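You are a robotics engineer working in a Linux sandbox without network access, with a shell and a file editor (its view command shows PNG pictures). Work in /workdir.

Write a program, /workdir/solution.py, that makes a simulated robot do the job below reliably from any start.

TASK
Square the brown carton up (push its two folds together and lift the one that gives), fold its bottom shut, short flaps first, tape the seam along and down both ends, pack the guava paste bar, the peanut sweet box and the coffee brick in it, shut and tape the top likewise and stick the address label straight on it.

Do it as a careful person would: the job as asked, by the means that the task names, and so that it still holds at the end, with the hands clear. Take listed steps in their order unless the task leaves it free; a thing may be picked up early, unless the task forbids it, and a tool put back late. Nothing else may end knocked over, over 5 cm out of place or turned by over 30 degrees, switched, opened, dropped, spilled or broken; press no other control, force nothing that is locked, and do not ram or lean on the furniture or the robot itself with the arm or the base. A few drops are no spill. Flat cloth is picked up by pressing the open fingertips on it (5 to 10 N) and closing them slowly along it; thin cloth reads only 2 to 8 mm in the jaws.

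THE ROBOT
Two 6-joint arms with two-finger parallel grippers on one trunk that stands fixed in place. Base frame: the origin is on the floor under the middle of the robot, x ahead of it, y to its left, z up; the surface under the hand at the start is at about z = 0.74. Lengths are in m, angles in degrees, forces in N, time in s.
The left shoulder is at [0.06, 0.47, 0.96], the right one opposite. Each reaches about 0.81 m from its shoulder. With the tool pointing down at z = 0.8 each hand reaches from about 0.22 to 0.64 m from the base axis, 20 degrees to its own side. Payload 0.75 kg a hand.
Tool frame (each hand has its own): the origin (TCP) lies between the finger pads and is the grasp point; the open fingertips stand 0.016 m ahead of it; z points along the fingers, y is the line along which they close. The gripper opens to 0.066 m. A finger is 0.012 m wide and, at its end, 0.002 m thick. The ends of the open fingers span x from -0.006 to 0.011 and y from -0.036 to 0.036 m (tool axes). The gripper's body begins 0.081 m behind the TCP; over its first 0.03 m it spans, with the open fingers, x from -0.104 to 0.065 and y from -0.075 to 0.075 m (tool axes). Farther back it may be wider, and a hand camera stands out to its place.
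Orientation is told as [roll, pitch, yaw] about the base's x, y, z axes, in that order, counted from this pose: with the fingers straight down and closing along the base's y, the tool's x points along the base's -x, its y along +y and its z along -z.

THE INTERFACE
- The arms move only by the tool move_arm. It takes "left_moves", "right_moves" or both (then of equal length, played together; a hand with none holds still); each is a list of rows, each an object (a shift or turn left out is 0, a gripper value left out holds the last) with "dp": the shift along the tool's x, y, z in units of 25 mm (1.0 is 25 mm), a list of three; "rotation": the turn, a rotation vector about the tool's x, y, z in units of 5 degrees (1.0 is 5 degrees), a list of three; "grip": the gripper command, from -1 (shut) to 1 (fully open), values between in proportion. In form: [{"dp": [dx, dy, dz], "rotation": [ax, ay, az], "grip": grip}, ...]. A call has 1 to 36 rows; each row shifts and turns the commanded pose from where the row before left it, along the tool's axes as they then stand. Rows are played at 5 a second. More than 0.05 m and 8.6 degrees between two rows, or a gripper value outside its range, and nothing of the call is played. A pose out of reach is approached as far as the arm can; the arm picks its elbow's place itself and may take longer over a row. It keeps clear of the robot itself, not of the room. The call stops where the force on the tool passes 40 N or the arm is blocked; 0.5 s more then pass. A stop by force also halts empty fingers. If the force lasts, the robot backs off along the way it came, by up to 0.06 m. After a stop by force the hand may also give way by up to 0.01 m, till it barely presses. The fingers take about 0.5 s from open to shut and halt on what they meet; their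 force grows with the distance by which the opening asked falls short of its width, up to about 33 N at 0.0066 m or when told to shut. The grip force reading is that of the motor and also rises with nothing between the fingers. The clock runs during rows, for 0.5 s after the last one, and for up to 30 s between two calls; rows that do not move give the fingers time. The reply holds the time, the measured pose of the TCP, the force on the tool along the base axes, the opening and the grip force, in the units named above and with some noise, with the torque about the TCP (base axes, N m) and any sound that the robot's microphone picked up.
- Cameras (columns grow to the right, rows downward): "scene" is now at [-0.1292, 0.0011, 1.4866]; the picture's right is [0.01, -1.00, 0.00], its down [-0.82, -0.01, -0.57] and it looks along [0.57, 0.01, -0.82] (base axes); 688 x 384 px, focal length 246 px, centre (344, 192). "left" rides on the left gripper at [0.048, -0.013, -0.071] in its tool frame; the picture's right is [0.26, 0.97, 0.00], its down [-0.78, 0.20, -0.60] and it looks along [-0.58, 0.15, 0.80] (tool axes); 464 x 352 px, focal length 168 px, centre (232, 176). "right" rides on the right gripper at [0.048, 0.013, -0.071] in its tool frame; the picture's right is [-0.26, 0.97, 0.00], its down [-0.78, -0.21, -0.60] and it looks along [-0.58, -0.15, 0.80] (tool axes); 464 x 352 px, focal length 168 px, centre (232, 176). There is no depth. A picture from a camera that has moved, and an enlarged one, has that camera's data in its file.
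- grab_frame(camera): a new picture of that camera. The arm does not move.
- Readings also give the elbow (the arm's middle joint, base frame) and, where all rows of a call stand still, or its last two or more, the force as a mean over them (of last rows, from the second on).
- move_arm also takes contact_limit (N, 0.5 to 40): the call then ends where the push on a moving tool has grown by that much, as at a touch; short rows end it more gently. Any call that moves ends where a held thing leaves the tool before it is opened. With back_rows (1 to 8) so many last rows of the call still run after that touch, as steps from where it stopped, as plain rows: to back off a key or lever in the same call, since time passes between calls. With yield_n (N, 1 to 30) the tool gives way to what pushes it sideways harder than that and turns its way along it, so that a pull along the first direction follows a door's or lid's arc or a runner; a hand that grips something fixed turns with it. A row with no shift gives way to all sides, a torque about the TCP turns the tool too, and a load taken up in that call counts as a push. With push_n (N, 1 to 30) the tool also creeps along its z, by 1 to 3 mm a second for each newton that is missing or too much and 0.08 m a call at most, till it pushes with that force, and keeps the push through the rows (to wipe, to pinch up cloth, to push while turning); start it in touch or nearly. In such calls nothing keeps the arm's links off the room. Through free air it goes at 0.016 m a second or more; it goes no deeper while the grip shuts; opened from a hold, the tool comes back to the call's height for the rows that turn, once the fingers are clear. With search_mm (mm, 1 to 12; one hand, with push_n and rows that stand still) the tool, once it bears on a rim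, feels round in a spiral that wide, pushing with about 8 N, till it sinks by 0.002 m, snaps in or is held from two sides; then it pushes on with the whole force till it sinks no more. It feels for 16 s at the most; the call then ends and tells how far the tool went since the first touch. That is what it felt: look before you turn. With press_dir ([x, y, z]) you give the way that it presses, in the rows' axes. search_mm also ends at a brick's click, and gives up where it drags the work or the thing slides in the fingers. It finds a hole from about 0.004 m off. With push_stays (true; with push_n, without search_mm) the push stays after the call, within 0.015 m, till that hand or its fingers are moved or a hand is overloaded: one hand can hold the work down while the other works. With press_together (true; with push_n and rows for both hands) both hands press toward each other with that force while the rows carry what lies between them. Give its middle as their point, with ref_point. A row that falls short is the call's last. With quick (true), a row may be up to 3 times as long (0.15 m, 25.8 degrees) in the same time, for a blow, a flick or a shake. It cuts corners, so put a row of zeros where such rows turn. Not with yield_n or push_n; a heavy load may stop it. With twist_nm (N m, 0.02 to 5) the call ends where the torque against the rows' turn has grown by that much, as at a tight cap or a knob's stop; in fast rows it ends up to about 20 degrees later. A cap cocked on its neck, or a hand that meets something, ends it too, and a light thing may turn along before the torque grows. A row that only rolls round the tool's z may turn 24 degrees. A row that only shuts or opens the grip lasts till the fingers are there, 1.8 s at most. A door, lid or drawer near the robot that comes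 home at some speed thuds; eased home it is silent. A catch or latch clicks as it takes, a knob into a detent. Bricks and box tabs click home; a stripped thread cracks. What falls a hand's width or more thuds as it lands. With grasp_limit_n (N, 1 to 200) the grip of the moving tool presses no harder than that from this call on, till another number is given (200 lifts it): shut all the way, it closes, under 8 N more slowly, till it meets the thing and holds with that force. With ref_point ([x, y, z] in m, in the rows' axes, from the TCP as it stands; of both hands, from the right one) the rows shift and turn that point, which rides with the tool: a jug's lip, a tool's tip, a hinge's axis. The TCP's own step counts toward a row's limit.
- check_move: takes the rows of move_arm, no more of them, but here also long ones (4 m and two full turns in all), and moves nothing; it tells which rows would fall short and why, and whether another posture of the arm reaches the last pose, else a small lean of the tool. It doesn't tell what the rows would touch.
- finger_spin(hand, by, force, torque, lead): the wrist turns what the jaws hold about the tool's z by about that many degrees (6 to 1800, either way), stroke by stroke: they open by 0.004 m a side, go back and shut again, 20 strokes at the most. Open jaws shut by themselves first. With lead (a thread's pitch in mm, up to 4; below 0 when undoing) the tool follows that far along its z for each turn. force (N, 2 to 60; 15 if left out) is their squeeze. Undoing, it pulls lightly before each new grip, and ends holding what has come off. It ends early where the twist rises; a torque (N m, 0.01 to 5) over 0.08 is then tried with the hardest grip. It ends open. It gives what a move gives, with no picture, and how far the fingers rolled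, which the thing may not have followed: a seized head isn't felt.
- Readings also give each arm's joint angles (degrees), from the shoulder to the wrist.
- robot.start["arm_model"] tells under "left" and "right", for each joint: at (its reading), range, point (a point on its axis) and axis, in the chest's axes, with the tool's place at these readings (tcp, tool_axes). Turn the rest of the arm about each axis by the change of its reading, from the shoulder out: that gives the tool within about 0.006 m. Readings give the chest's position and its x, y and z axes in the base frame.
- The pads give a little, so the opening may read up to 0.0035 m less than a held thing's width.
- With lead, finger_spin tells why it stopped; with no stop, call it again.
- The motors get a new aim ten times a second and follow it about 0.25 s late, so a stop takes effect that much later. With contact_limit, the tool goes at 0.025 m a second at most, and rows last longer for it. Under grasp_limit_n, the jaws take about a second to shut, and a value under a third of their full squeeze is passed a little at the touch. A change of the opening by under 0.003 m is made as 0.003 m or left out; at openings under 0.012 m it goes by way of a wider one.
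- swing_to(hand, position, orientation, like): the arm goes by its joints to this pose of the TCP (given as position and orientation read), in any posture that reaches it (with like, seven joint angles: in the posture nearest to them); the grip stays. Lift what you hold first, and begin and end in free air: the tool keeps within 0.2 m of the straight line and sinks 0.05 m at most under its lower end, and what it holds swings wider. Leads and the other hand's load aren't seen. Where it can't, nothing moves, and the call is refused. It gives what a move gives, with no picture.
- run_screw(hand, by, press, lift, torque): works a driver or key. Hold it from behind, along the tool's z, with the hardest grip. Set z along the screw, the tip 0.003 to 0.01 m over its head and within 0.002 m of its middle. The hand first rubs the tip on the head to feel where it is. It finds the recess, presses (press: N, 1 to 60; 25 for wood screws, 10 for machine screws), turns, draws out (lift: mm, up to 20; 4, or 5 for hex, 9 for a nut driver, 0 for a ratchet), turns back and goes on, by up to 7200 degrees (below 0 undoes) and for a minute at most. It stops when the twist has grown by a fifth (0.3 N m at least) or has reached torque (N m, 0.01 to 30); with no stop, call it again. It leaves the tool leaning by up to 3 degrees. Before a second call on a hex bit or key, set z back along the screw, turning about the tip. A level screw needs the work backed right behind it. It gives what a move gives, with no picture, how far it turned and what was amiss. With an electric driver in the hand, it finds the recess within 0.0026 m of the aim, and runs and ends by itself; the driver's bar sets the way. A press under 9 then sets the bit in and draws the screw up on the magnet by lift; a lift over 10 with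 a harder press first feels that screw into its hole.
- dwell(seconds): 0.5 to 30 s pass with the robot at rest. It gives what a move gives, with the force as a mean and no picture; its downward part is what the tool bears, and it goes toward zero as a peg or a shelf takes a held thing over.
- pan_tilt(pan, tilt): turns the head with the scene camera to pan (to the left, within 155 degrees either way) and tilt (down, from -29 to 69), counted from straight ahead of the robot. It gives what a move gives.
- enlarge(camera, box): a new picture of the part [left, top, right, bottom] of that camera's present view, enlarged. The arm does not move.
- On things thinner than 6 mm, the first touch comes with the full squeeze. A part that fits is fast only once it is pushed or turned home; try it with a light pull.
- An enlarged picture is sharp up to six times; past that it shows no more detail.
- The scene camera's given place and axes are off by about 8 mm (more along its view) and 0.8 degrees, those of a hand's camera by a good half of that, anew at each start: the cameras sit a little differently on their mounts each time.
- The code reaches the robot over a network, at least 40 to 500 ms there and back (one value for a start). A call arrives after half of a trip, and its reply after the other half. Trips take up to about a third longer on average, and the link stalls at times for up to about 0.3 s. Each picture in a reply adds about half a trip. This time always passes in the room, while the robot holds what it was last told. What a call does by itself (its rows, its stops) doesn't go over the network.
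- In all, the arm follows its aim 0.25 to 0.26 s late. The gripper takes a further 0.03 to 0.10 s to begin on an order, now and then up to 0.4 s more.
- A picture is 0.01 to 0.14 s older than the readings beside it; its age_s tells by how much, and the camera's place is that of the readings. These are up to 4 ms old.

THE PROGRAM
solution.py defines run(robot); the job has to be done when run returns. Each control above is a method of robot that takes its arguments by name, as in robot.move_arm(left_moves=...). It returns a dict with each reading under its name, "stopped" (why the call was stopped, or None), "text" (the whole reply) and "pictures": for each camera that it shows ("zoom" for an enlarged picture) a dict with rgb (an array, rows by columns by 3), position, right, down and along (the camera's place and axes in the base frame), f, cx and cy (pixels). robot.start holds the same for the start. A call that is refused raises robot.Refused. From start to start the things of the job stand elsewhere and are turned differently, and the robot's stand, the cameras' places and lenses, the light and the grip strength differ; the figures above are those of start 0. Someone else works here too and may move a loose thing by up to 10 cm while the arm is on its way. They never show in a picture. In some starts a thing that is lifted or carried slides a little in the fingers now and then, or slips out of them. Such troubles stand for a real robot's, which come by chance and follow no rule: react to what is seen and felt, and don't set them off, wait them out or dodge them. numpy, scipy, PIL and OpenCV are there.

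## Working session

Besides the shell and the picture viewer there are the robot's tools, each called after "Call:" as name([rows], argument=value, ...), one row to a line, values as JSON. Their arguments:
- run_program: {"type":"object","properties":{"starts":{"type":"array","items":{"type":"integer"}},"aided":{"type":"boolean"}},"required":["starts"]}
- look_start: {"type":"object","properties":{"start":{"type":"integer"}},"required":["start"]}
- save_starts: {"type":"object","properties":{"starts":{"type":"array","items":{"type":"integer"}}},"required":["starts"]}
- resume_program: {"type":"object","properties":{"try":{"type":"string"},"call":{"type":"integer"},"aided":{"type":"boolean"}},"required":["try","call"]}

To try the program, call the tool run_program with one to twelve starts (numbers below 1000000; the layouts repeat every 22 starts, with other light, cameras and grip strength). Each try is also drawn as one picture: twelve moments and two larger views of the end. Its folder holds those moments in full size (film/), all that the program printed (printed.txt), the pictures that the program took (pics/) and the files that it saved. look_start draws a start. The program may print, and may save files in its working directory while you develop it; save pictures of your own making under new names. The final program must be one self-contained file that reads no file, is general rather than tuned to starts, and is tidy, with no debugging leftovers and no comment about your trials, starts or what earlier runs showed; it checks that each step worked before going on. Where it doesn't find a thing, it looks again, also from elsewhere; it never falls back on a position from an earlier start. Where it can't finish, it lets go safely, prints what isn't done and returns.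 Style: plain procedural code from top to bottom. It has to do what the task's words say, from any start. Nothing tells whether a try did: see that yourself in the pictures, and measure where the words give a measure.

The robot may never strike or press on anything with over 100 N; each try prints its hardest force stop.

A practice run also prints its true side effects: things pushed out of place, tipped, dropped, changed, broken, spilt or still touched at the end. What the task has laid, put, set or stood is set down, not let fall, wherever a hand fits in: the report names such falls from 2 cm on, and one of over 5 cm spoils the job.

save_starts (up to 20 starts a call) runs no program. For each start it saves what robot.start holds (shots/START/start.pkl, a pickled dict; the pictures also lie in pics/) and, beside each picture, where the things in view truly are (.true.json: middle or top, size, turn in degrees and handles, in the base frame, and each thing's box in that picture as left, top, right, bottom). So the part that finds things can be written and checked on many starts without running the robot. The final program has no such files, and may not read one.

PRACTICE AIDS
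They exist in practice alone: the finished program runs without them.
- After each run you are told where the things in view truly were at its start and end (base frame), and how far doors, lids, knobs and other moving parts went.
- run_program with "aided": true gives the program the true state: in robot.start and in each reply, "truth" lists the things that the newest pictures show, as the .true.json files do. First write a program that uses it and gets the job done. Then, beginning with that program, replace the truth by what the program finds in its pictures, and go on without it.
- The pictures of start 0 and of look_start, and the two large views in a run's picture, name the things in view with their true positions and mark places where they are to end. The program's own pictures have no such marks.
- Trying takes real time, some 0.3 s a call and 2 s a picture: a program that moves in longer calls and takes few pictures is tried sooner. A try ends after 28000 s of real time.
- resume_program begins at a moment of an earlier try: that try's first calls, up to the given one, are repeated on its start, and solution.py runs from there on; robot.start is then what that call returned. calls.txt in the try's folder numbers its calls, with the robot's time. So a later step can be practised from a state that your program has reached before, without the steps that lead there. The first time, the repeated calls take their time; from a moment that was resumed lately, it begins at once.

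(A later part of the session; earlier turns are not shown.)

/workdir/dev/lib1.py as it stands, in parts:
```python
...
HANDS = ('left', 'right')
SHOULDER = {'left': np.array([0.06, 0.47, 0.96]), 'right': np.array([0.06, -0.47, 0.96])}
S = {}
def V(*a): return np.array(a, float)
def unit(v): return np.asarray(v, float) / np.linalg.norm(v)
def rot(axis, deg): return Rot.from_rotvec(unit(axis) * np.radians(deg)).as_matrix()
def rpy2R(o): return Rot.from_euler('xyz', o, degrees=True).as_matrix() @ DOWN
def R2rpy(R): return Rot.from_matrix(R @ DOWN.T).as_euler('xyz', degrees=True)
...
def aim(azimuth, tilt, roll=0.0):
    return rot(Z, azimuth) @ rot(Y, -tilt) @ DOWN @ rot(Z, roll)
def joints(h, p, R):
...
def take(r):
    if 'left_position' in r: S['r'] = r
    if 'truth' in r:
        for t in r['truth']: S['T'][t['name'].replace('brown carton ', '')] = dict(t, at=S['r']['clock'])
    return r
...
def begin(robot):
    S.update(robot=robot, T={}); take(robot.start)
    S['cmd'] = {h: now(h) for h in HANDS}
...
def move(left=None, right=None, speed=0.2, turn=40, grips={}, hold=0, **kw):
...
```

Call:
run_program(starts=[0,5,9], aided=true)

```text
start 0: the program ran to its end; ended at 110 s after 56 calls; force stops 0; side effects: none; picture: runs/009_start0/film.png
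truly, at the start (base frame, m): guava paste bar middle [0.307, 0.355, 0.759], turned 1.0 degrees; brown carton inside top [0.405, 0.11, 0.828], turned -90.0 degrees; peanut sweet box middle [0.461, 0.325, 0.759], turned -27.0 degrees; coffee brick middle [0.645, 0.319, 0.761], turned 19.0 degrees; address label middle [0.525, -0.43, 0.815], turned -90.0 degrees; brown carton back bottom flap middle [0.356, -0.06, 0.752], turned to 0.0 degrees (shut 90.0, open 0.0); brown carton front bottom flap middle [0.356, 0.11, 0.742], turned to 0.0 degrees (shut 90.0, open 0.0); brown carton left wall middle [0.45, 0.145, 0.749], turned to 2.0 degrees (shut 90.0, open 0.0); brown carton left bottom flap middle [0.36, 0.145, 0.749], turned to 0.0 degrees (shut 90.0, open 0.0); brown carton back wall middle [0.45, -0.06, 0.752], turned to 178.0 degrees (shut 90.0, open 0.0); brown carton left top flap middle [0.54, 0.145, 0.749], turned to 0.0 degrees (shut 90.0, open 0.0); brown carton front top flap middle [0.544, 0.11, 0.742], turned to 0.0 degrees (shut 90.0, open 0.0); brown carton back top flap middle [0.544, -0.06, 0.752], turned to 0.0 degrees (shut 90.0, open 0.0); red tape gun middle [0.449, -0.276, 0.769], turned 2.0 degrees
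truly, at the end (base frame, m): guava paste bar middle [0.307, 0.355, 0.759], turned 1.0 degrees; brown carton inside top [0.405, 0.11, 0.828], turned -90.0 degrees; peanut sweet box middle [0.461, 0.325, 0.759], turned -27.0 degrees; coffee brick middle [0.645, 0.319, 0.761], turned 19.0 degrees; address label middle [0.525, -0.43, 0.815], turned -90.0 degrees; red tape gun middle [0.449, -0.276, 0.769], turned 2.0 degrees; label feeder middle [0.551, -0.43, 0.777], turned -90.0 degrees; brown carton left wall middle [0.45, 0.145, 0.749], turned to 2.0 degrees (shut 90.0, open 0.0); brown carton back wall middle [0.45, -0.06, 0.752], turned to 178.0 degrees (shut 90.0, open 0.0); brown carton front bottom flap middle [0.356, 0.11, 0.742], turned to 0.0 degrees (shut 90.0, open 0.0); brown carton left bottom flap middle [0.36, 0.145, 0.749], turned to 0.0 degrees (shut 90.0, open 0.0); brown carton back bottom flap middle [0.356, -0.06, 0.752], turned to 0.0 degrees (shut 90.0, open 0.0); brown carton front top flap middle [0.544, 0.11, 0.742], turned to 0.0 degrees (shut 90.0, open 0.0); brown carton left top flap middle [0.54, 0.145, 0.749], turned to 0.0 degrees (shut 90.0, open 0.0); brown carton back top flap middle [0.544, -0.06, 0.752], turned to 0.0 degrees (shut 90.0, open 0.0); brown carton right wall middle [0.45, -0.095, 0.745], turned to 2.0 degrees (shut 90.0, open 0.0)
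truly, parts that move: brown carton back bottom flap turns from 90 (shut) to 0 (open) degrees: 0 at the start, 0 to 0 on the way, 0 at the end; brown carton front bottom flap turns from 90 (shut) to 0 (open) degrees: 0 at the start, 0 to 0 on the way, 0 at the end; brown carton left wall turns from 90 (shut) to 0 (open) degrees: 2 at the start, 2 to 2 on the way, 2 at the end; brown carton left bottom flap turns from 90 (shut) to 0 (open) degrees: 0 at the start, 0 to 0 on the way, 0 at the end; brown carton back wall turns from 90 (shut) to 0 (open) degrees: 178 at the start, 178 to 178 on the way, 178 at the end; brown carton left top flap turns from 90 (shut) to 0 (open) degrees: 0 at the start, 0 to 0 on the way, 0 at the end; brown carton front top flap turns from 90 (shut) to 0 (open) degrees: 0 at the start, 0 to 0 on the way, 0 at the end; brown carton back top flap turns from 90 (shut) to 0 (open) degrees: 0 at the start, 0 to 0 on the way, 0 at the end
  !reach right [ 0.4225 -0.1625  1.0633] [ 43.0248   7.1286  83.6901  -7.0842  66.1941 176.0046   0.4891]

start 5: the program ran to its end; ended at 106 s after 56 calls; force stops 0; side effects: none; picture: runs/009_start5/film.png
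truly, at the start (base frame, m): brown carton middle [0.386, 0.149, 0.742], turned -90.0 degrees; guava paste bar middle [0.328, 0.419, 0.759], turned 126.0 degrees; brown carton inside top [0.342, 0.149, 0.828], turned -90.0 degrees; peanut sweet box middle [0.555, 0.333, 0.759], turned -58.0 degrees; coffee brick middle [0.679, 0.294, 0.761], turned -110.0 degrees; address label middle [0.41, -0.486, 0.815], turned -89.0 degrees; brown carton left wall middle [0.386, 0.184, 0.749], turned to 2.0 degrees (shut 90.0, open 0.0); brown carton left top flap middle [0.476, 0.185, 0.749], turned to 0.0 degrees (shut 90.0, open 0.0); brown carton left bottom flap middle [0.296, 0.184, 0.749], turned to 0.0 degrees (shut 90.0, open 0.0); brown carton back bottom flap middle [0.293, -0.021, 0.752], turned to 0.0 degrees (shut 90.0, open 0.0); brown carton front top flap middle [0.48, 0.149, 0.742], turned to 0.0 degrees (shut 90.0, open 0.0); brown carton back wall middle [0.387, -0.021, 0.752], turned to 178.0 degrees (shut 90.0, open 0.0); brown carton front bottom flap middle [0.293, 0.148, 0.742], turned to 0.0 degrees (shut 90.0, open 0.0); brown carton back top flap middle [0.481, -0.02, 0.752], turned to 0.0 degrees (shut 90.0, open 0.0)
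truly, at the end (base frame, m): brown carton middle [0.386, 0.149, 0.742], turned -90.0 degrees; guava paste bar middle [0.328, 0.419, 0.759], turned 126.0 degrees; brown carton inside top [0.342, 0.149, 0.828], turned -90.0 degrees; peanut sweet box middle [0.555, 0.333, 0.759], turned -58.0 degrees; coffee brick middle [0.679, 0.294, 0.761], turned -110.0 degrees; address label middle [0.41, -0.486, 0.815], turned -89.0 degrees; red tape gun middle [0.495, -0.309, 0.769], turned -5.0 degrees; brown carton back top flap middle [0.481, -0.02, 0.752], turned to 0.0 degrees (shut 90.0, open 0.0); brown carton back wall middle [0.387, -0.021, 0.752], turned to 178.0 degrees (shut 90.0, open 0.0); label feeder middle [0.436, -0.485, 0.777], turned -89.0 degrees; brown carton front top flap middle [0.48, 0.149, 0.742], turned to 0.0 degrees (shut 90.0, open 0.0); brown carton left top flap middle [0.476, 0.185, 0.749], turned to 0.0 degrees (shut 90.0, open 0.0); brown carton right wall middle [0.387, -0.056, 0.745], turned to 2.0 degrees (shut 90.0, open 0.0); brown carton left wall middle [0.386, 0.184, 0.749], turned to 2.0 degrees (shut 90.0, open 0.0); brown carton back bottom flap middle [0.293, -0.021, 0.752], turned to 0.0 degrees (shut 90.0, open 0.0); brown carton front bottom flap middle [0.293, 0.148, 0.742], turned to 0.0 degrees (shut 90.0, open 0.0)
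truly, parts that move: brown carton left wall turns from 90 (shut) to 0 (open) degrees: 2 at the start, 2 to 2 on the way, 2 at the end; brown carton left top flap turns from 90 (shut) to 0 (open) degrees: 0 at the start, 0 to 0 on the way, 0 at the end; brown carton left bottom flap turns from 90 (shut) to 0 (open) degrees: 0 at the start, 0 to 0 on the way, 0 at the end; brown carton back bottom flap turns from 90 (shut) to 0 (open) degrees: 0 at the start, 0 to 0 on the way, 0 at the end; brown carton front top flap turns from 90 (shut) to 0 (open) degrees: 0 at the start, 0 to 0 on the way, 0 at the end; brown carton back wall turns from 90 (shut) to 0 (open) degrees: 178 at the start, 178 to 178 on the way, 178 at the end; brown carton front bottom flap turns from 90 (shut) to 0 (open) degrees: 0 at the start, 0 to 0 on the way, 0 at the end; brown carton back top flap turns from 90 (shut) to 0 (open) degrees: 0 at the start, 0 to 0 on the way, 0 at the end
  !reach right [ 0.4225 -0.1625  1.0633] [ 43.0248   7.1286  83.6901  -7.0842  66.1941 176.0046   0.4891]

start 9: the program ran to its end; ended at 107 s after 56 calls; force stops 0; side effects: none; picture: runs/009_start9/film.png
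truly, at the start (base frame, m): guava paste bar middle [0.417, 0.5, 0.759], turned 121.0 degrees; brown carton inside top [0.443, 0.081, 0.828], turned -89.0 degrees; peanut sweet box middle [0.413, 0.354, 0.759], turned 125.0 degrees; coffee brick middle [0.624, 0.364, 0.761], turned 2.0 degrees; address label middle [0.45, -0.482, 0.815], turned -89.0 degrees; brown carton back bottom flap middle [0.397, -0.09, 0.752], turned to 0.0 degrees (shut 90.0, open 0.0); brown carton back wall middle [0.491, -0.088, 0.752], turned to 178.0 degrees (shut 90.0, open 0.0); brown carton front bottom flap middle [0.394, 0.08, 0.742], turned to 0.0 degrees (shut 90.0, open 0.0); brown carton left bottom flap middle [0.397, 0.115, 0.749], turned to 0.0 degrees (shut 90.0, open 0.0); brown carton back top flap middle [0.585, -0.086, 0.752], turned to 0.0 degrees (shut 90.0, open 0.0); brown carton left wall middle [0.487, 0.117, 0.749], turned to 2.0 degrees (shut 90.0, open 0.0); red tape gun middle [0.507, -0.276, 0.769], turned 10.0 degrees; brown carton left top flap middle [0.577, 0.119, 0.749], turned to 0.0 degrees (shut 90.0, open 0.0)
truly, at the end (base frame, m): guava paste bar middle [0.417, 0.5, 0.759], turned 121.0 degrees; brown carton inside top [0.443, 0.081, 0.828], turned -89.0 degrees; peanut sweet box middle [0.413, 0.354, 0.759], turned 125.0 degrees; coffee brick middle [0.624, 0.364, 0.761], turned 2.0 degrees; address label middle [0.45, -0.482, 0.815], turned -89.0 degrees; red tape gun middle [0.507, -0.276, 0.769], turned 10.0 degrees; brown carton left bottom flap middle [0.397, 0.115, 0.749], turned to 0.0 degrees (shut 90.0, open 0.0); brown carton left wall middle [0.487, 0.117, 0.749], turned to 2.0 degrees (shut 90.0, open 0.0); brown carton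 front bottom flap middle [0.394, 0.08, 0.742], turned to 0.0 degrees (shut 90.0, open 0.0); label feeder middle [0.476, -0.482, 0.777], turned -89.0 degrees; brown carton back bottom flap middle [0.397, -0.09, 0.752], turned to 0.0 degrees (shut 90.0, open 0.0); brown carton back wall middle [0.491, -0.088, 0.752], turned to 178.0 degrees (shut 90.0, open 0.0); brown carton left top flap middle [0.577, 0.119, 0.749], turned to 0.0 degrees (shut 90.0, open 0.0); brown carton right bottom flap middle [0.402, -0.125, 0.745], turned to -0.0 degrees (shut 90.0, open 0.0); brown carton back top flap middle [0.585, -0.086, 0.752], turned to 0.0 degrees (shut 90.0, open 0.0); leaflet middle [0.783, 0.096, 0.873], turned -86.0 degrees
truly, parts that move: brown carton back bottom flap turns from 90 (shut) to 0 (open) degrees: 0 at the start, 0 to 0 on the way, 0 at the end; brown carton back wall turns from 90 (shut) to 0 (open) degrees: 178 at the start, 178 to 178 on the way, 178 at the end; brown carton front bottom flap turns from 90 (shut) to 0 (open) degrees: 0 at the start, 0 to 0 on the way, 0 at the end; brown carton left bottom flap turns from 90 (shut) to 0 (open) degrees: 0 at the start, 0 to 0 on the way, 0 at the end; brown carton back top flap turns from 90 (shut) to 0 (open) degrees: 0 at the start, 0 to 0 on the way, 0 at the end; brown carton left wall turns from 90 (shut) to 0 (open) degrees: 2 at the start, 2 to 2 on the way, 2 at the end; brown carton left top flap turns from 90 (shut) to 0 (open) degrees: 0 at the start, 0 to 0 on the way, 0 at the end; brown carton right bottom flap turns from 90 (shut) to 0 (open) degrees: -0 at the start, -0 to -0 on the way, -0 at the end
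  !reach right [ 0.4225 -0.1625  1.0633] [ 43.0248   7.1286  83.6901  -7.0842  66.1941 176.0046   0.4891]
```

```bash
ls /workdir/runs
```

```text
002_start0
003_start0
004_start0
005_start0
006_start0
007_start5
008_start5
009_start0
009_start5
009_start9
```

```bash
cd /workdir/dev && cat > fit1.py <<'EOF'
exec(open('lib1.py').read())
def fk(h,q):
    R=np.eye(3); p=SHOULDER[h].copy(); ax=[]; pt=[]
    for a,ang,off in ((Z,q[0],V(0,0,0)),(Y,q[1],V(0.06,0,0.3)),(Y,q[2],V(0,0,0.2)),(Z,q[3],V(0,0,0.1)),(Y,q[4],V(0,0,0.1)),(Z,q[5],V(0,0,0.1))):
        ax.append(R@a); pt.append(p); R=R@rot(a,ang); p=p+R@off
    J=np.array([np.r_[np.cross(a,p-o),a] for a,o in zip(ax,pt)]).T
    return p,R,J
for s in (0,5,9):
    D=json.load(open(f'../runs/009_start{s}/id.json'))
    for h in HANDS:
        E=[];Tq=[];dq=[];Q=[];prev=None;fe=[]
        for e in D['log']:
            d=e[h]; qc=joints(h,np.array(d['cp']),np.array(d['cR']))[:6]; qm=joints(h,np.array(d['position']),rpy2R(d['orientation']))[:6]
            ja=np.delete(d['joint angles'],2)*(V(-1,1,1,-1,1,-1) if h=='left' else 1)
            fe.append(qm-ja)
            J=fk(h,qm)[2]; tau=J.T@np.r_[d['force'],d['moment']]
            if prev is not None and e['t']<60+100*(h=='left'): E.append(qc-qm);Tq.append(tau);dq.append(qm-prev);Q.append(qm)
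            prev=qm
        E,Tq,dq,Q=map(np.array,(E,Tq,dq,Q))
        print(s,h,'ik-vs-read',np.abs(fe).max(0))
        for j in range(6):
            m=np.abs(dq[:,j])>0.7
            A=np.c_[np.sign(dq[m,j]),np.ones(m.sum())]; c,*_=np.linalg.lstsq(A,E[m,j],rcond=None)
            B=np.c_[E[:,j],np.ones(len(E))]; k,*_=np.linalg.lstsq(B,-Tq[:,j],rcond=None)
            print('   j%d lag %.2f bias %.2f res %.2f | kp %.1f Nm/rad off %.2f res %.2f'%(j,c[0],c[1],(A@c-E[m,j]).std(),k[0]*57.3,k[1],(B@k+Tq[:,j]).std()))
EOF
python3 fit1.py
```

```text
0 left ik-vs-read [0.0855 0.2015 0.3438 0.2515 0.1973 0.2381]
   j0 lag -4.68 bias -2.21 res 12.88 | kp 0.5 Nm/rad off -0.09 res 0.44
   j1 lag -0.34 bias -7.16 res 12.98 | kp -0.3 Nm/rad off -0.24 res 0.89
   j2 lag -0.37 bias 5.51 res 17.76 | kp -0.4 Nm/rad off 0.37 res 2.25
   j3 lag -11.10 bias 9.00 res 30.11 | kp 0.1 Nm/rad off 0.01 res 0.20
   j4 lag -0.94 bias 1.64 res 14.84 | kp 0.3 Nm/rad off 0.21 res 1.40
   j5 lag -19.22 bias -48.18 res 50.71 | kp 0.0 Nm/rad off 0.00 res 0.05
0 right ik-vs-read [0.1106 0.1942 0.2057 0.1896 0.2086 0.2699]
   j0 lag 0.25 bias 0.45 res 7.09 | kp 0.2 Nm/rad off -0.11 res 0.46
   j1 lag 0.24 bias 1.58 res 4.72 | kp 1.4 Nm/rad off -0.26 res 0.78
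   j2 lag 0.21 bias 0.79 res 6.82 | kp 2.6 Nm/rad off 0.72 res 1.61
   j3 lag 0.51 bias -1.49 res 6.59 | kp 0.2 Nm/rad off 0.05 res 0.18
   j4 lag 0.97 bias -1.26 res 12.62 | kp -1.2 Nm/rad off 0.49 res 0.97
   j5 lag 4.95 bias -49.26 res 91.61 | kp -0.0 Nm/rad off -0.02 res 0.07
5 left ik-vs-read [0.1154 0.2081 0.257  0.1618 0.1802 0.2264]
   j0 lag -5.03 bias -2.47 res 12.92 | kp 0.4 Nm/rad off -0.08 res 0.44
   j1 lag -0.07 bias -6.95 res 13.01 | kp -0.4 Nm/rad off -0.30 res 0.78
   j2 lag -0.12 bias 5.33 res 17.22 | kp -0.2 Nm/rad off 0.34 res 2.11
   j3 lag -10.42 bias 7.99 res 29.89 | kp 0.0 Nm/rad off 0.01 res 0.17
   j4 lag -1.10 bias 1.98 res 14.76 | kp 0.4 Nm/rad off 0.25 res 1.37
   j5 lag -17.58 bias -49.40 res 51.20 | kp 0.0 Nm/rad off 0.02 res 0.04
5 right ik-vs-read [0.0997 0.1999 0.2458 0.2331 0.1692 0.2669]
   j0 lag 0.39 bias 1.25 res 7.37 | kp 0.6 Nm/rad off -0.12 res 0.42
   j1 lag 0.36 bias 1.70 res 4.54 | kp 1.7 Nm/rad off -0.24 res 0.78
   j2 lag -0.65 bias 0.85 res 6.58 | kp 0.2 Nm/rad off 0.71 res 1.68
   j3 lag 0.63 bias -1.48 res 6.72 | kp 0.1 Nm/rad off 0.05 res 0.18
   j4 lag 0.46 bias -0.09 res 13.83 | kp -0.9 Nm/rad off 0.49 res 1.00
   j5 lag 0.75 bias -53.40 res 91.67 | kp -0.0 Nm/rad off -0.01 res 0.03
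9 left ik-vs-read [0.0738 0.2229 0.3262 0.1483 0.145  0.2362]
   j0 lag -4.38 bias -2.51 res 13.10 | kp 0.3 Nm/rad off -0.16 res 0.42
   j1 lag 0.31 bias -7.00 res 13.05 | kp -0.1 Nm/rad off -0.30 res 0.85
   j2 lag -0.10 bias 5.67 res 17.61 | kp -0.2 Nm/rad off 0.30 res 2.18
   j3 lag -10.71 bias 8.76 res 30.05 | kp 0.1 Nm/rad off -0.02 res 0.17
   j4 lag -1.17 bias 2.02 res 14.94 | kp 0.2 Nm/rad off 0.24 res 1.43
   j5 lag -16.95 bias -50.28 res 51.38 | kp 0.0 Nm/rad off 0.00 res 0.04
9 right ik-vs-read [0.0883 0.2223 0.2862 0.1687 0.1629 0.2445]
   j0 lag 0.45 bias 1.08 res 7.45 | kp 0.5 Nm/rad off -0.17 res 0.48
   j1 lag 0.31 bias 1.76 res 4.68 | kp 0.5 Nm/rad off -0.29 res 0.77
   j2 lag -0.53 bias 0.90 res 6.30 | kp 0.7 Nm/rad off 0.73 res 1.98
   j3 lag 0.30 bias -1.50 res 6.53 | kp 0.1 Nm/rad off 0.05 res 0.22
   j4 lag 0.50 bias -0.24 res 13.73 | kp -1.0 Nm/rad off 0.53 res 1.14
   j5 lag 0.62 bias -53.50 res 91.69 | kp -0.0 Nm/rad off -0.02 res 0.05
```

```bash
cd /workdir/dev && python3 - <<'EOF'
exec(open('lib1.py').read())
np.set_printoptions(precision=1)
D=json.load(open('../runs/009_start0/id.json'))
for h in HANDS:
  for i,e in enumerate(D['log'][:34]):
    d=e[h]; qc=joints(h,np.array(d['cp']),np.array(d['cR']))[:6]; qm=joints(h,np.array(d['position']),rpy2R(d['orientation']))[:6]
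    if i%4==1 or i<5: print(h,i,e['tag'],qm,qc-qm)
EOF
head -5 ../runs/009_start0/printed.txt
```

```text
left 0 start [-27.2   7.7  81.3  -0.   91.8 -27.1] [0. 0. 0. 0. 0. 0.]
left 1 far [-18.6   0.7 113.1 -21.7  51.7  47. ] [ 0.3  0.2  0.3 -0.4 -0.1  0.5]
left 2 near [-22.    0.3 116.3 -16.9  50.4  43.7] [-0.2 -0.4  0.1  0.2  0.  -0.2]
left 3 near [-23.9  -1.5 118.3 -17.5  51.9  38.6] [-0.3 -0.5  0.3 -0.1  0.4 -0.5]
left 4 near [-25.6  -3.3 121.6 -22.5  50.8  37.6] [-0.1 -0.7  0.4 -0.3 -0.1 -0.2]
left 5 far [-24.7 -25.4 122.8 -24.7  55.9   9.5] [-0.3 -0.1 -0.7  0.2  0.3 -0.5]
left 9 far [-42.2 -16.7 131.2  10.   42.4   8.5] [-0.2  0.6  0.  -0.4  0.   0.2]
left 13 far [-46.  -12.7 123.8   0.3  35.   14. ] [-0.5  0.8 -1.  -0.4 -0.2  0.1]
left 17 far [-35.6  22.1  63.   -0.5  83.6  75.5] [-0.   0.5 -1.   0.3  0.6  0.1]
left 21 far [-40.7  15.1  84.5 -10.2  62.4  70.4] [-0.1 -1.1  0.4 -0.7 -0.1 -0. ]
left 25 far [-37.7   7.2  95.2  -4.9  55.6  29.6] [ 10.3   4.6  -1.9  -5.1   2.7 -66.1]
left 29 far [-38.1   4.6  97.8  -8.9  61.   38.6] [  9.7  18.5 -39.3   7.8  36.1 -62.6]
left 33 far [-38.   -1.5 107.7 -14.7  55.2  44.5] [ -14.7   -3.6  -11.    14.7    7.7 -103.3]
right 0 start [ 63.5  36.6  37.5  -0.  106.9  63.3] [0. 0. 0. 0. 0. 0.]
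right 1 far [ 46.8   8.7 107.2 -66.8  39.7  96.6] [-0.2 -0.9 -0.1 -0.1 -0.  -0.8]
right 2 near [ 48.2   6.4 112.7 -70.   39.  106.6] [ 0.1 -0.6 -0.  -0.6  0.1 -0. ]
right 3 near [ 48.4   1.6 116.4 -63.5  37.4  99. ] [ 0.2 -0.5 -0.2  0.4  0.2 -1.1]
right 4 near [ 49.1  -2.3 119.5 -58.7  38.8  91.1] [ 0.2 -0.3  0.1 -0.3  0.5 -0.3]
right 5 far [ 39.6 -18.  115.8   7.9  61.9 -66.5] [ 0.6  1.  -1.2 -0.6  0.5  0.4]
right 9 far [ 53.7  -2.2 123.9 -31.2  35.2  -5.3] [ 0.   0.5  0.1 -0.5  0.1  0.2]
right 13 far [ 25.9   7.2 100.1   4.7  45.1 -70.1] [ 0.4  0.3 -0.6 -1.4  0.5  0.9]
right 17 far [ 58.5  -5.2 113.7 -58.3  46.9  32.5] [ 0.   0.2 -0.7 -0.3  0.3 -0.2]
right 21 far [ 50.    9.3  81.3 -17.1  75.6 130.5] [ 0.1 -0.5 -0.6 -0.4  0.2  0.3]
right 25 far [ 42.2   7.7  84.   -5.9  65.9 172.6] [ -15.9   -3.    14.7   20.5  -33.7 -267.2]
right 29 far [ 37.8  -2.8  95.6  -1.9  50.2 172.6] [  13.    11.6   -6.9   -9.6   15.8 -170.8]
right 33 far [ 36.6   0.3  88.4   3.8  54.  172.7] [  5.7  10.4 -12.2  -5.2  33.1 -91.4]
  !reach right [ 0.4225 -0.1625  1.0633] [ 43.0248   7.1286  83.6901  -7.0842  66.1941 176.0046   0.4891]
```

```bash
cd /workdir/dev && sed -i "s/for e in D\['log'\]:/for e in D['log'][:25]:/; s/ and e\['t'\]<60+100\*(h=='left')//" fit1.py && python3 fit1.py
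```

```text
0 left ik-vs-read [0.0785 0.2015 0.2587 0.2515 0.1487 0.2381]
   j0 lag 0.16 bias -0.10 res 0.15 | kp 20.7 Nm/rad off -0.12 res 0.36
   j1 lag 0.50 bias -0.03 res 0.38 | kp 15.6 Nm/rad off -0.12 res 0.77
   j2 lag 0.44 bias -0.22 res 0.30 | kp 226.9 Nm/rad off 0.90 res 0.76
   j3 lag 0.12 bias -0.27 res 0.50 | kp -0.4 Nm/rad off 0.02 res 0.19
   j4 lag 0.21 bias 0.08 res 0.16 | kp -85.1 Nm/rad off 0.40 res 1.18
   j5 lag 0.23 bias 0.06 res 0.45 | kp -0.5 Nm/rad off 0.00 res 0.05
0 right ik-vs-read [0.0937 0.1942 0.1735 0.1896 0.1687 0.2699]
   j0 lag 0.05 bias 0.20 res 0.20 | kp 7.7 Nm/rad off -0.18 res 0.49
   j1 lag 0.48 bias 0.09 res 0.50 | kp 45.4 Nm/rad off -0.22 res 0.68
   j2 lag 0.39 bias -0.37 res 0.25 | kp 169.8 Nm/rad off 1.27 res 0.87
   j3 lag 0.03 bias -0.52 res 0.46 | kp 3.6 Nm/rad off 0.07 res 0.20
   j4 lag 0.18 bias 0.26 res 0.25 | kp -46.9 Nm/rad off 0.55 res 0.90
   j5 lag 0.16 bias 0.14 res 0.60 | kp 0.4 Nm/rad off -0.02 res 0.05
5 left ik-vs-read [0.1154 0.162  0.1675 0.1381 0.1411 0.2264]
   j0 lag 0.09 bias 0.17 res 0.17 | kp 17.5 Nm/rad off -0.24 res 0.32
   j1 lag 0.43 bias -0.14 res 0.35 | kp -3.2 Nm/rad off -0.26 res 0.78
   j2 lag 0.42 bias -0.22 res 0.45 | kp 150.7 Nm/rad off 0.75 res 1.48
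   j3 lag 0.04 bias -0.62 res 0.66 | kp 0.0 Nm/rad off 0.02 res 0.15
   j4 lag 0.29 bias 0.03 res 0.26 | kp -59.3 Nm/rad off 0.33 res 1.22
   j5 lag 0.31 bias 0.64 res 0.72 | kp 1.2 Nm/rad off 0.00 res 0.04
5 right ik-vs-read [0.0842 0.1913 0.2125 0.2331 0.1205 0.2669]
   j0 lag 0.05 bias 0.19 res 0.21 | kp -15.4 Nm/rad off -0.07 res 0.48
   j1 lag 0.48 bias 0.16 res 0.44 | kp 43.5 Nm/rad off -0.22 res 0.69
   j2 lag 0.35 bias -0.51 res 0.35 | kp 160.5 Nm/rad off 1.62 res 0.93
   j3 lag 0.07 bias -0.47 res 0.45 | kp 2.0 Nm/rad off 0.07 res 0.21
   j4 lag 0.19 bias 0.22 res 0.22 | kp -70.4 Nm/rad off 0.66 res 0.92
   j5 lag 0.12 bias 0.15 res 0.53 | kp 0.2 Nm/rad off -0.01 res 0.04
9 left ik-vs-read [0.0738 0.1685 0.1819 0.1283 0.1188 0.2362]
   j0 lag 0.14 bias -0.07 res 0.13 | kp 49.5 Nm/rad off -0.14 res 0.33
   j1 lag 0.55 bias -0.24 res 0.31 | kp 9.5 Nm/rad off -0.03 res 0.65
   j2 lag 0.31 bias -0.02 res 0.31 | kp 217.5 Nm/rad off 0.35 res 1.22
   j3 lag 0.02 bias -0.09 res 0.47 | kp 2.6 Nm/rad off 0.00 res 0.14
   j4 lag 0.21 bias -0.07 res 0.25 | kp -8.0 Nm/rad off 0.38 res 1.28
   j5 lag 0.22 bias 0.19 res 0.39 | kp -1.1 Nm/rad off -0.00 res 0.04
9 right ik-vs-read [0.0771 0.1666 0.2052 0.1687 0.1402 0.2445]
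   j0 lag 0.12 bias 0.08 res 0.18 | kp 17.7 Nm/rad off -0.20 res 0.54
   j1 lag 0.49 bias 0.11 res 0.42 | kp 28.9 Nm/rad off -0.21 res 0.70
   j2 lag 0.40 bias -0.30 res 0.29 | kp 213.1 Nm/rad off 1.20 res 0.81
   j3 lag 0.08 bias -0.26 res 0.36 | kp 5.5 Nm/rad off 0.09 res 0.25
   j4 lag 0.19 bias 0.01 res 0.17 | kp -82.9 Nm/rad off 0.45 res 1.04
   j5 lag -0.01 bias 0.06 res 0.35 | kp 1.9 Nm/rad off -0.02 res 0.05
```

```bash
cd /workdir/dev && cat > e6.py <<'EOF'
def run(robot):
    begin(robot)
    rng=np.random.default_rng(2); log=[]
    def rec(tag):
        log.append({'tag':tag,'t':S['r']['clock'],**{h:{'cp':S['cmd'][h][0].tolist(),'cR':S['cmd'][h][1].tolist(),**{k:S['r'][h+'_'+k] for k in ('position','orientation','force','moment','joint angles')}} for h in HANDS}})
    for h,s in (('left',1),('right',-1)):
        g=(V(0.38,0.25*s,1.0),aim(-35*s,30))
        r=take(robot.swing_to(hand=h,position=g[0].tolist(),orientation=R2rpy(g[1]).tolist())); S['cmd'][h]=g
    print(r['text'][:100])
    rec('start')
    for i in range(25):
        goal={}
        for h,s in (('left',1),('right',-1)):
            while True:
                p=V(rng.uniform(0.32,0.54),s*rng.uniform(0.11,0.3),rng.uniform(0.87,1.05))
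                R=aim(-s*rng.uniform(10,70),rng.uniform(0,60),rng.uniform(-50,50)); j=joints(h,p,R)
                if j is not None and j[6]<0.56 and 30<j[4]<105 and abs(j[3])<50: break
            goal[h]=(p,R)
        move(**goal); rec('far')
        for k in range(3):
            d=unit(rng.normal(size=3))*0.025; w=rot(rng.normal(size=3),3)
            move(**{h:(S['cmd'][h][0]+d,w@S['cmd'][h][1]) for h in HANDS},speed=0.04); rec('near')
    json.dump({'log':log},open('id.json','w'))
    r=robot.move_arm(right_moves=[{'rotation':[0,0,4]}]*14); print(r['stopped'], list(r)); print(r['text'][:400])
EOF
cat lib1.py e6.py > ../solution.py
```

```text
(no output)
```

Call:
run_program(starts=[13], aided=true)

```text
start 13: the program ran to its end; ended at 179 s after 103 calls; force stops 0; side effects: none; picture: runs/010_start13/film.png
truly, at the start (base frame, m): brown carton middle [0.45, 0.11, 0.742], turned -90.0 degrees; guava paste bar middle [0.297, 0.402, 0.759], turned 87.0 degrees; brown carton inside top [0.405, 0.11, 0.828], turned -90.0 degrees; peanut sweet box middle [0.451, 0.366, 0.759], turned -149.0 degrees; coffee brick middle [0.603, 0.367, 0.761], turned -43.0 degrees; address label middle [0.525, -0.43, 0.815], turned -90.0 degrees; brown carton back bottom flap middle [0.356, -0.06, 0.752], turned to 0.0 degrees (shut 90.0, open 0.0); brown carton back wall middle [0.45, -0.06, 0.752], turned to 178.0 degrees (shut 90.0, open 0.0); brown carton front bottom flap middle [0.356, 0.11, 0.742], turned to 0.0 degrees (shut 90.0, open 0.0); brown carton left bottom flap middle [0.36, 0.145, 0.749], turned to 0.0 degrees (shut 90.0, open 0.0); brown carton left wall middle [0.45, 0.145, 0.749], turned to 2.0 degrees (shut 90.0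, open 0.0); brown carton back top flap middle [0.544, -0.06, 0.752], turned to 0.0 degrees (shut 90.0, open 0.0); brown carton front top flap middle [0.544, 0.11, 0.742], turned to 0.0 degrees (shut 90.0, open 0.0); brown carton left top flap middle [0.54, 0.145, 0.749], turned to 0.0 degrees (shut 90.0, open 0.0); red tape gun middle [0.449, -0.276, 0.769], turned 2.0 degrees
truly, at the end (base frame, m): brown carton middle [0.45, 0.11, 0.742], turned -90.0 degrees; guava paste bar middle [0.297, 0.402, 0.759], turned 87.0 degrees; brown carton inside top [0.405, 0.11, 0.828], turned -90.0 degrees; peanut sweet box middle [0.451, 0.366, 0.759], turned -149.0 degrees; coffee brick middle [0.603, 0.367, 0.761], turned -43.0 degrees; address label middle [0.525, -0.43, 0.815], turned -90.0 degrees; red tape gun middle [0.449, -0.276, 0.769], turned 2.0 degrees; brown carton back wall middle [0.45, -0.06, 0.752], turned to 178.0 degrees (shut 90.0, open 0.0); brown carton back bottom flap middle [0.356, -0.06, 0.752], turned to 0.0 degrees (shut 90.0, open 0.0); brown carton back top flap middle [0.544, -0.06, 0.752], turned to 0.0 degrees (shut 90.0, open 0.0); brown carton left top flap middle [0.54, 0.145, 0.749], turned to 0.0 degrees (shut 90.0, open 0.0); brown carton left wall middle [0.45, 0.145, 0.749], turned to 2.0 degrees (shut 90.0, open 0.0); brown carton front top flap middle [0.544, 0.11, 0.742], turned to 0.0 degrees (shut 90.0, open 0.0); label feeder middle [0.551, -0.43, 0.777], turned -90.0 degrees; brown carton left bottom flap middle [0.36, 0.145, 0.749], turned to 0.0 degrees (shut 90.0, open 0.0); brown carton front bottom flap middle [0.356, 0.11, 0.742], turned to 0.0 degrees (shut 90.0, open 0.0)
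truly, parts that move: brown carton back bottom flap turns from 90 (shut) to 0 (open) degrees: 0 at the start, 0 to 0 on the way, 0 at the end; brown carton back wall turns from 90 (shut) to 0 (open) degrees: 178 at the start, 178 to 178 on the way, 178 at the end; brown carton front bottom flap turns from 90 (shut) to 0 (open) degrees: 0 at the start, 0 to 0 on the way, 0 at the end; brown carton left bottom flap turns from 90 (shut) to 0 (open) degrees: 0 at the start, 0 to 0 on the way, 0 at the end; brown carton left wall turns from 90 (shut) to 0 (open) degrees: 2 at the start, 2 to 2 on the way, 2 at the end; brown carton back top flap turns from 90 (shut) to 0 (open) degrees: 0 at the start, 0 to 0 on the way, 0 at the end; brown carton front top flap turns from 90 (shut) to 0 (open) degrees: 0 at the start, 0 to 0 on the way, 0 at the end; brown carton left top flap turns from 90 (shut) to 0 (open) degrees: 0 at the start, 0 to 0 on the way, 0 at the end
clock: 4.0
left_position: [0.3801, 0.251, 0.9908]
left_orientation: [0.0, -28.3, -34.8]
left_force: 
None ['stopped', 'text', 'clock', 'left_position', 'left_orientation', 'left_force', 'left_moment', 'left_gripper_width', 'left_grip_force', 'left_joint angles', 'left_elbow', 'right_position', 'right_orientation', 'right_force', 'right_moment', 'right_gripper_width', 'right_grip_force', 'right_joint angles', 'right_elbow', 'right hand out of reach, approached as far as the arm can', "right joints allow a turn about the tool's z of", 'chest position', 'chest axes', 'head pan, tilt', 'truth', 'pictures']
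clock: 179.0
left_position: [0.5554, 0.2606, 1.016]
left_orientation: [-17.1, -38.1, 5.8]
left_force: [1.9, -2.0, -3.0]
left_moment: [0.07, 0.0, 0.0]
left_gripper_width: 0.0659
left_grip_force: 0.0
left_joint angles: [23.7, 11.1, 0.0, 93.6, -3.5, 34.2, 25.6]
left_elbow: [0.1671, 0.4228, 1.2432]
right_position: [0.4188, -0.1891, 0.9512]
right_orientation: [-4.7, 13.5, -142.2]
right_force: [-2.9, -2
```

```bash
cd /workdir/dev && cat > fit2.py <<'EOF'
exec(open('fit1.py').read().split('for s in (0')[0])
import glob
np.set_printoptions(precision=2)
D=json.load(open(glob.glob('../runs/010_start*/id.json')[0]))
for h in HANDS:
    E=[];dq=[];Q=[];prev=None;tag=[];W=[];dp=[]
    for e in D['log']:
        d=e[h]; qc=joints(h,np.array(d['cp']),np.array(d['cR']))[:6]; qm=joints(h,np.array(d['position']),rpy2R(d['orientation']))[:6]
        if prev is not None: E.append(qc-qm);dq.append(qc-prev);Q.append(qm);tag.append(e['tag']);dp.append(np.array(d['cp'])-d['position'])
        prev=qc
    E,dq,Q,tag,dp=map(np.array,(E,dq,Q,tag,dp)); r=np.radians
    r3=0.15*np.sin(r(Q[:,1]+Q[:,2]+Q[:,4])); r2=0.3*np.sin(r(Q[:,1]+Q[:,2])); r1=0.306*np.sin(r(Q[:,1]+11.3))
    print(h,'tip err mm',dp.mean(0)*1000,dp.std(0)*1000)
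    for j in range(6):
        m=(np.abs(dq[:,j])>1.2)&(tag=='near'); s=np.sign(dq[:,j]); o=np.ones(len(s))
        for A in (np.c_[s,o],np.c_[s,o,r1,r3,s*r1]):
            c,*_=np.linalg.lstsq(A[m],E[m,j],rcond=None); f=(np.abs(dq[:,j])>1.2)&(tag=='far')
            print('   j%d n%d'%(j,m.sum()),c,'res %.2f far res %.2f'%((A[m]@c-E[m,j]).std(),np.sqrt(((A[f]@c-E[f,j])**2).mean())),end='')
        print()
EOF
python3 fit2.py
```

```text
left tip err mm [ 1.53 -1.16  9.56] [2.13 1.78 5.12]
   j0 n53 [ 0.17 -0.04] res 0.09 far res 0.17   j0 n53 [ 0.22 -0.04 -0.02 -0.07 -0.52] res 0.09 far res 0.17
   j1 n56 [ 0.7  -0.99] res 0.26 far res 0.33   j1 n56 [ 0.57 -0.52 -3.77 -1.99  1.38] res 0.15 far res 0.27
   j2 n62 [ 0.54 -0.26] res 0.16 far res 0.29   j2 n62 [ 0.58 -0.36  0.81  0.22 -0.35] res 0.15 far res 0.30
   j3 n49 [0.26 0.15] res 0.34 far res 0.35   j3 n49 [ 0.32  0.17  0.93 -2.16 -0.54] res 0.32 far res 0.34
   j4 n56 [ 0.31 -0.36] res 0.20 far res 0.40   j4 n56 [ 0.34 -0.25 -0.43 -1.46 -0.41] res 0.20 far res 0.42
   j5 n61 [0.29 0.16] res 0.39 far res 0.31   j5 n61 [ 0.39 -0.26  0.95  6.76 -0.92] res 0.34 far res 0.28
right tip err mm [1.88 2.45 9.76] [1.8  1.71 4.95]
   j0 n51 [0.13 0.16] res 0.15 far res 0.14   j0 n51 [ 0.25  0.25 -0.73  0.05 -0.94] res 0.14 far res 0.13
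   j1 n54 [ 0.7  -0.76] res 0.26 far res 0.22   j1 n54 [ 0.48 -0.36 -2.78 -1.86  1.78] res 0.16 far res 0.25
   j2 n63 [ 0.49 -0.53] res 0.19 far res 0.31   j2 n63 [ 0.54 -0.59  0.41  0.36 -0.43] res 0.19 far res 0.33
   j3 n53 [ 0.24 -0.03] res 0.28 far res 0.28   j3 n53 [ 0.32  0.03 -0.2  -1.05 -0.76] res 0.27 far res 0.27
   j4 n58 [ 0.25 -0.1 ] res 0.20 far res 0.28   j4 n58 [ 0.19 -0.06  0.23 -1.82  0.37] res 0.19 far res 0.28
   j5 n55 [0.28 0.14] res 0.27 far res 0.27   j5 n55 [ 0.36  0.16 -0.47  0.93 -0.66] res 0.26 far res 0.27
```

```bash
cd /workdir/dev
cat > core.py <<'EOF'
import re
import numpy as np
import cv2
from scipy.spatial.transform import Rotation as Rot

X, Y, Z = np.eye(3)
DOWN = np.diag([-1.0, 1.0, -1.0])
HANDS = ('left', 'right')
SHOULDER = {'left': np.array([0.06, 0.47, 0.96]), 'right': np.array([0.06, -0.47, 0.96])}
TABLE = 0.74
TIP = 0.0155
S = {}


class Trouble(Exception):
    """A step could not be done."""


# ---------------------------------------------------------------- geometry

def V(*a):
    return np.array(a, float)


def unit(v):
    return np.asarray(v, float) / np.linalg.norm(v)


def rot(axis, deg):
    return cv2.Rodrigues(unit(axis) * np.radians(deg))[0]


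def rotvec(R):
    return Rot.from_matrix(R).as_rotvec(degrees=True)


def wrap(a, period=360.0):
    return (a + period / 2) % period - period / 2


def heading(v):
    return np.degrees(np.arctan2(v[1], v[0]))


def along(deg):
    return V(np.cos(np.radians(deg)), np.sin(np.radians(deg)), 0)


def frame(z, y):
    """Tool axes with the fingers along z, closing as nearly as may be along y."""
    z = unit(z)
    y = unit(y - z * (z @ y))
    return np.stack([np.cross(y, z), y, z], 1)


def aim(azimuth, tilt, roll=0.0):
    """Tool axes with the fingers tilted from straight down toward the azimuth."""
    return rot(Z, azimuth) @ rot(Y, -tilt) @ DOWN @ rot(Z, roll)


def tip(p, R):
    """The pose that puts the middle of the fingertips at p."""
    return p - TIP * R[:, 2], R


def between(a, b, t):
    return a[0] + (b[0] - a[0]) * t, a[1] @ Rot.from_rotvec(rotvec(a[1].T @ b[1]) * t, degrees=True).as_matrix()


def forward(h, q):
    """Pose of the TCP at the joint angles q."""
    R, p = rot(Z, q[0]) @ rot(Y, q[1]), SHOULDER[h]
    p = p + R @ V(0.06, 0, 0.3)
    R = R @ rot(Y, q[2])
    p = p + 0.3 * R[:, 2]
    R = R @ rot(Z, q[3]) @ rot(Y, q[4]) @ rot(Z, q[5])
    return p + 0.2 * R[:, 2], R


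def joints(h, pose, near=np.zeros(6)):
    """Joint angles for a pose, with the wrist in the posture nearest to `near`."""
    p, R = pose
    w = p - 0.2 * R[:, 2] - SHOULDER[h]
    d = np.clip(np.linalg.norm(w), 0.05, 0.6055)
    lift = np.degrees(np.arctan2(np.hypot(w[0], w[1]), w[2]))
    upper = lift - np.degrees(np.arccos((0.0036 + d * d) / (0.61188 * d)))
    lower = lift + np.degrees(np.arccos((d * d - 0.0036) / (0.6 * d)))
    M = (rot(Z, heading(w)) @ rot(Y, lower)).T @ R
    bend, a = np.degrees(np.arccos(np.clip(M[2, 2], -1, 1))), heading(M[:, 2])
    if abs(wrap(a - near[3])) > 90:
        a, bend = a + 180, -bend
    a = near[3] + wrap(a - near[3])
    roll = heading(((rot(Z, a) @ rot(Y, bend)).T @ M)[:, 0])
    return V(heading(w), upper - 11.31, lower - upper + 11.31, a, bend, near[5] + wrap(roll - near[5]))


def margin(h, pose, near=np.zeros(6)):
    """Degrees that the tightest joint has to spare at a pose."""
    q = joints(h, pose, near)
    return min(68 - q[1], q[2] - 24, 165 - q[2], 172 - abs(q[3]), 123 - q[4], q[4] + 100, 172 - abs(q[5]))


# ---------------------------------------------------------------- arms

def take(reply):
    if 'left_position' in reply:
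        S['r'] = reply
    note(reply)
    return reply


def now(h):
    r = S['r']
    return V(*r[h + '_position']), Rot.from_euler('xyz', r[h + '_orientation'], degrees=True).as_matrix() @ DOWN


def force(h):
    return V(*S['r'][h + '_force'])


def width(h):
    return S['r'][h + '_gripper_width']


def read_joints(h):
    q = np.delete(S['r'][h + '_joint angles'], 2) * (V(-1, 1, 1, -1, 1, -1) if h == 'left' else 1)
    return joints(h, now(h), q)


def lead(h, q):
    """What the command has to lie beyond the joint angles q, for sag and friction."""
    upper, hand = 0.306 * np.sin(np.radians(q[1] + 11.3)), 0.15 * np.sin(np.radians(q[1] + q[2] + q[4]))
    drag = V(0.15, 0.52 + 1.6 * max(upper, 0), 0.52, 0.22, 0.27, 0.25)
    sag = V(0, -0.45 - 3.3 * upper - 1.9 * hand, -0.4, 0, -0.15 - 1.6 * hand, 0)
    return drag * S['slip'][h] + sag + S['bias'][h]


def adopt(h):
    """Take the place where the hand is for the place where it should be."""
    S['goal'][h], S['q'][h] = now(h), read_joints(h)


def begin(robot):
    S.update(robot=robot, goal={}, q={}, cmd={}, slip={}, bias={})
    take(robot.start)
    for h in HANDS:
        S['slip'][h], S['bias'][h] = np.zeros(6), np.zeros(6)
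        adopt(h)
        S['cmd'][h] = forward(h, S['q'][h] + lead(h, S['q'][h]))


def play(paths, grips, **options):
    """Play poses at five a second. Returns why it was cut short, or None."""
    for first in range(0, len(next(iter(paths.values()))), 36):
        sent, rows = {}, {}
        for h, path in paths.items():
            sent[h], rows[h + '_moves'] = [S['cmd'][h]], []
            for pose in path[first:first + 36]:
                q = joints(h, pose, S['q'][h])
                check_reach(h, pose, q)
                S['slip'][h] = np.clip(S['slip'][h] + (q - S['q'][h]) / 0.2, -1, 1)
                (p, R), (p1, R1) = sent[h][-1], forward(h, q + lead(h, q))
                row = {'dp': (R.T @ (p1 - p) / 0.025).tolist(), 'rotation': (rotvec(R.T @ R1) / 5).tolist()}
                if h in grips:
                    row['grip'] = float(grips[h])
                rows[h + '_moves'].append(row)
                sent[h].append((p1, R1))
                S['q'][h], S['goal'][h], S['cmd'][h] = q, pose, (p1, R1)
        reply = take(S['robot'].move_arm(**rows, **options))
        why = reply['stopped'] or next((key for key in reply if 'out of reach' in key), None)
        if why:
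            said(why)
            row = re.search(r'row (\d+)', why)
            for h in paths:
                adopt(h)
                if not reply['stopped']:
                    S['cmd'][h] = forward(h, S['q'][h] + lead(h, S['q'][h]))
                elif row and "row's line" in why:
                    k = min(int(row.group(1)), len(sent[h]) - 1)
                    (a, _), (b, R) = sent[h][k - 1], sent[h][k]
                    S['cmd'][h] = a + (b - a) * ((now(h)[0] - a) @ (b - a)) / ((b - a) @ (b - a) + 1e-9), R
                else:
                    S['cmd'][h] = now(h)
            return why
    return None


def move(left=None, right=None, speed=0.18, turn=35, grips=None, hold=0, **options):
    """Move one or both hands in straight lines through a pose or a list of poses."""
    ways = {h: w if isinstance(w, list) else [w] for h, w in zip(HANDS, (left, right)) if w is not None}
    paths, last = {h: [] for h in ways}, dict(S['goal'])
    for k in range(max(len(w) for w in ways.values())):
        goal = {h: w[min(k, len(w) - 1)] for h, w in ways.items()}
        n = max(max(np.linalg.norm(goal[h][0] - last[h][0]) / speed,
                    np.linalg.norm(rotvec(last[h][1].T @ goal[h][1])) / turn) for h in ways)
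        n = max(1, int(np.ceil(5 * n - 1e-6)))
        for h in ways:
            paths[h] += [between(last[h], goal[h], (i + 1) / n) for i in range(n)]
        last.update(goal)
    return play({h: paths[h] + [last[h]] * hold for h in ways}, grips or {}, **options)


def go(h, way, grip=None, **options):
    return move(**{h: way}, grips=None if grip is None else {h: grip}, **options)


def shift(h, d, **options):
    return go(h, (S['goal'][h][0] + d, S['goal'][h][1]), **options)


def grip(h, value, **options):
    return play({h: [S['goal'][h]]}, {h: value}, **options)


def learn(*hands):
    """In free air: learn by how much the joints miss their aim, and allow for it from now on."""
    for h in hands:
        miss = S['q'][h] - joints(h, now(h), S['q'][h])
        if abs(S['q'][h][4]) < 15:
            miss[5], miss[3] = miss[5] + miss[3], 0
        S['bias'][h] = np.clip(S['bias'][h] + miss, -5, 5)


def lag(h):
    """From where the hand is to where it should be."""
    return S['goal'][h][0] - now(h)[0]


# ---------------------------------------------------------------- cameras

def project(P, p):
    d = np.asarray(p, float) - P['position']
    z = d @ P['along']
    return np.stack([P['cx'] + P['f'] * (d @ P['right']) / z, P['cy'] + P['f'] * (d @ P['down']) / z], -1)


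def picture(camera):
    return take(S['robot'].grab_frame(camera=camera))['pictures'][camera]


def zoom(camera, P, p, times):
    """An enlarged picture round the point p; P is the camera's whole view."""
    size = V(*P['rgb'].shape[1::-1])
    half = size / times / 2
    c = np.clip(project(P, p), half, size - half)
    return take(S['robot'].enlarge(camera=camera, box=[*map(float, c - half), *map(float, c + half)]))['pictures']['zoom']

EOF
cat > dbg.py <<'EOF'
import json
np.set_printoptions(precision=4, suppress=True, linewidth=200)
T = {}
def note(r):
    for t in r.get('truth', []): T[t['name'].replace('brown carton ', '')] = dict(t, at=S['r']['clock'])
def said(why): print('  stop:', re.sub(r'stopped in |the force on the tool |; the commanded.*| by as much as was asked|\(the readings.*?\)', '', why))
def check_reach(h, pose, q):
    if margin(h, pose, q) < -3 and S.get('warned') != S['r']['clock']: print('  !reach', h, pose[0], q.round()); S['warned'] = S['r']['clock']
def snap(name, p=(0.42, 0.03, 0.85), k=3, cam='scene'):
    if cam == 'scene' and 'P' not in S: S['P'] = picture(cam)
    P = picture(cam) if k == 1 else zoom(cam, S['P'] if cam == 'scene' else picture(cam), p, k)
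    keep(name, P); return P
def plain(v):
    if isinstance(v, dict): return {k: plain(x) for k, x in v.items()}
    if isinstance(v, (list, tuple)): return [plain(x) for x in v]
    return v.tolist() if isinstance(v, (np.ndarray, np.generic)) else v
def keep(name, P, **extra):
    S['n'] = S.get('n', 0) + 1
    cv2.imwrite('s%02d_%s.png' % (S['n'], name), P['rgb'][..., ::-1])
    json.dump(plain({k: v for k, v in P.items() if k != 'rgb'} | {'truth': T, 'extra': extra, 'r': {k: v for k, v in S['r'].items() if k.startswith(('left', 'right', 'clock'))}}), open('s%02d_%s.json' % (S['n'], name), 'w'))
def sh(tag, *hs, a=False):
    t = ' '.join('|%s %s lag %s F%s' % (h[0], ' '.join('%.0f' % (1000*x) for x in now(h)[0]), ','.join('%.0f' % (1000*x) for x in lag(h)), ','.join('%.0f' % x for x in force(h))) + (' w%.1f' % (1000*width(h)) if 0.001 < width(h) < 0.064 else '') for h in hs)
    print('%s %.0fs %s %s' % (tag, S['r']['clock'], t, angles() if a else ''))
def angles():
    if not T: return ''
    return ' '.join('%s=%.0f' % (''.join(w[0] for w in k.split()), t['now']) for k, t in sorted(T.items(), key=lambda kv: kv[0].split()[::-1]) if 'now' in t and t['at'] == S['r']['clock'] and abs(t['now']) > 0.9 and k != 'back wall') + ' in%s %s' % ([round(1000*x) for x in T['inside']['top']], T['inside']['yaw'])
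def lowest(h):
    p, R = now(h); w = width(h) / 2 + 0.002
    return min((p + R @ V(x, y, TIP))[2] for x in (-0.006, 0.006) for y in (-w, w))
EOF
cat > e5.py <<'EOF'
def run(robot):
    begin(robot)
    take(robot.pan_tilt(pan=0,tilt=48))
    for name,tl,tr,g in [('x15',15,15,1),('x35',35,35,1),('y30',30,30,-1)]:
        u=along(T['inside']['yaw']+90); v=np.cross(Z,u)
        c=V(*T['inside']['top'][:2],0.74)+0.045*u
        zl=rot(u,-tl)@-Z; zr=rot(u,tr)@-Z
        RL=frame(zl,u if g>0 else v); RR=frame(zr,-u if g>0 else v)
        move(left=[tip(c+0.135*v+0.1*Z,RL),tip(c+0.135*v+0.03*Z,RL)], right=[tip(c-0.305*v+0.1*Z,RR),tip(c-0.305*v+0.03*Z,RR)], grips={'left':g,'right':g})
        learn(*HANDS)
        def both(dl,dr): move(left=(S['goal']['left'][0]+dl,RL),right=(S['goal']['right'][0]+dr,RR),speed=0.03)
        both(*[-(lowest(h)+lag(h)[2]-0.74)*Z for h in HANDS]); sh(name+' table',*HANDS)
        both(-0.015*v,0.015*v); sh('touch',*HANDS)
        for i in range(5):
            both(-0.01*v,0.01*v+(0.015*Z if i==2 else 0)); sh('in',*HANDS,a=True); print('      ',T['left wall']['now'])
            if T['left wall']['now']>10: break
        snap(name)
        if T['left wall']['now']>10: break
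        both(0.03*v,-0.03*v-0.015*Z); both(0.035*v,-0.035*v); both(0.1*Z,0.1*Z)
EOF
cat core.py dbg.py e5.py > ../solution.py
```

```text
(no output)
```

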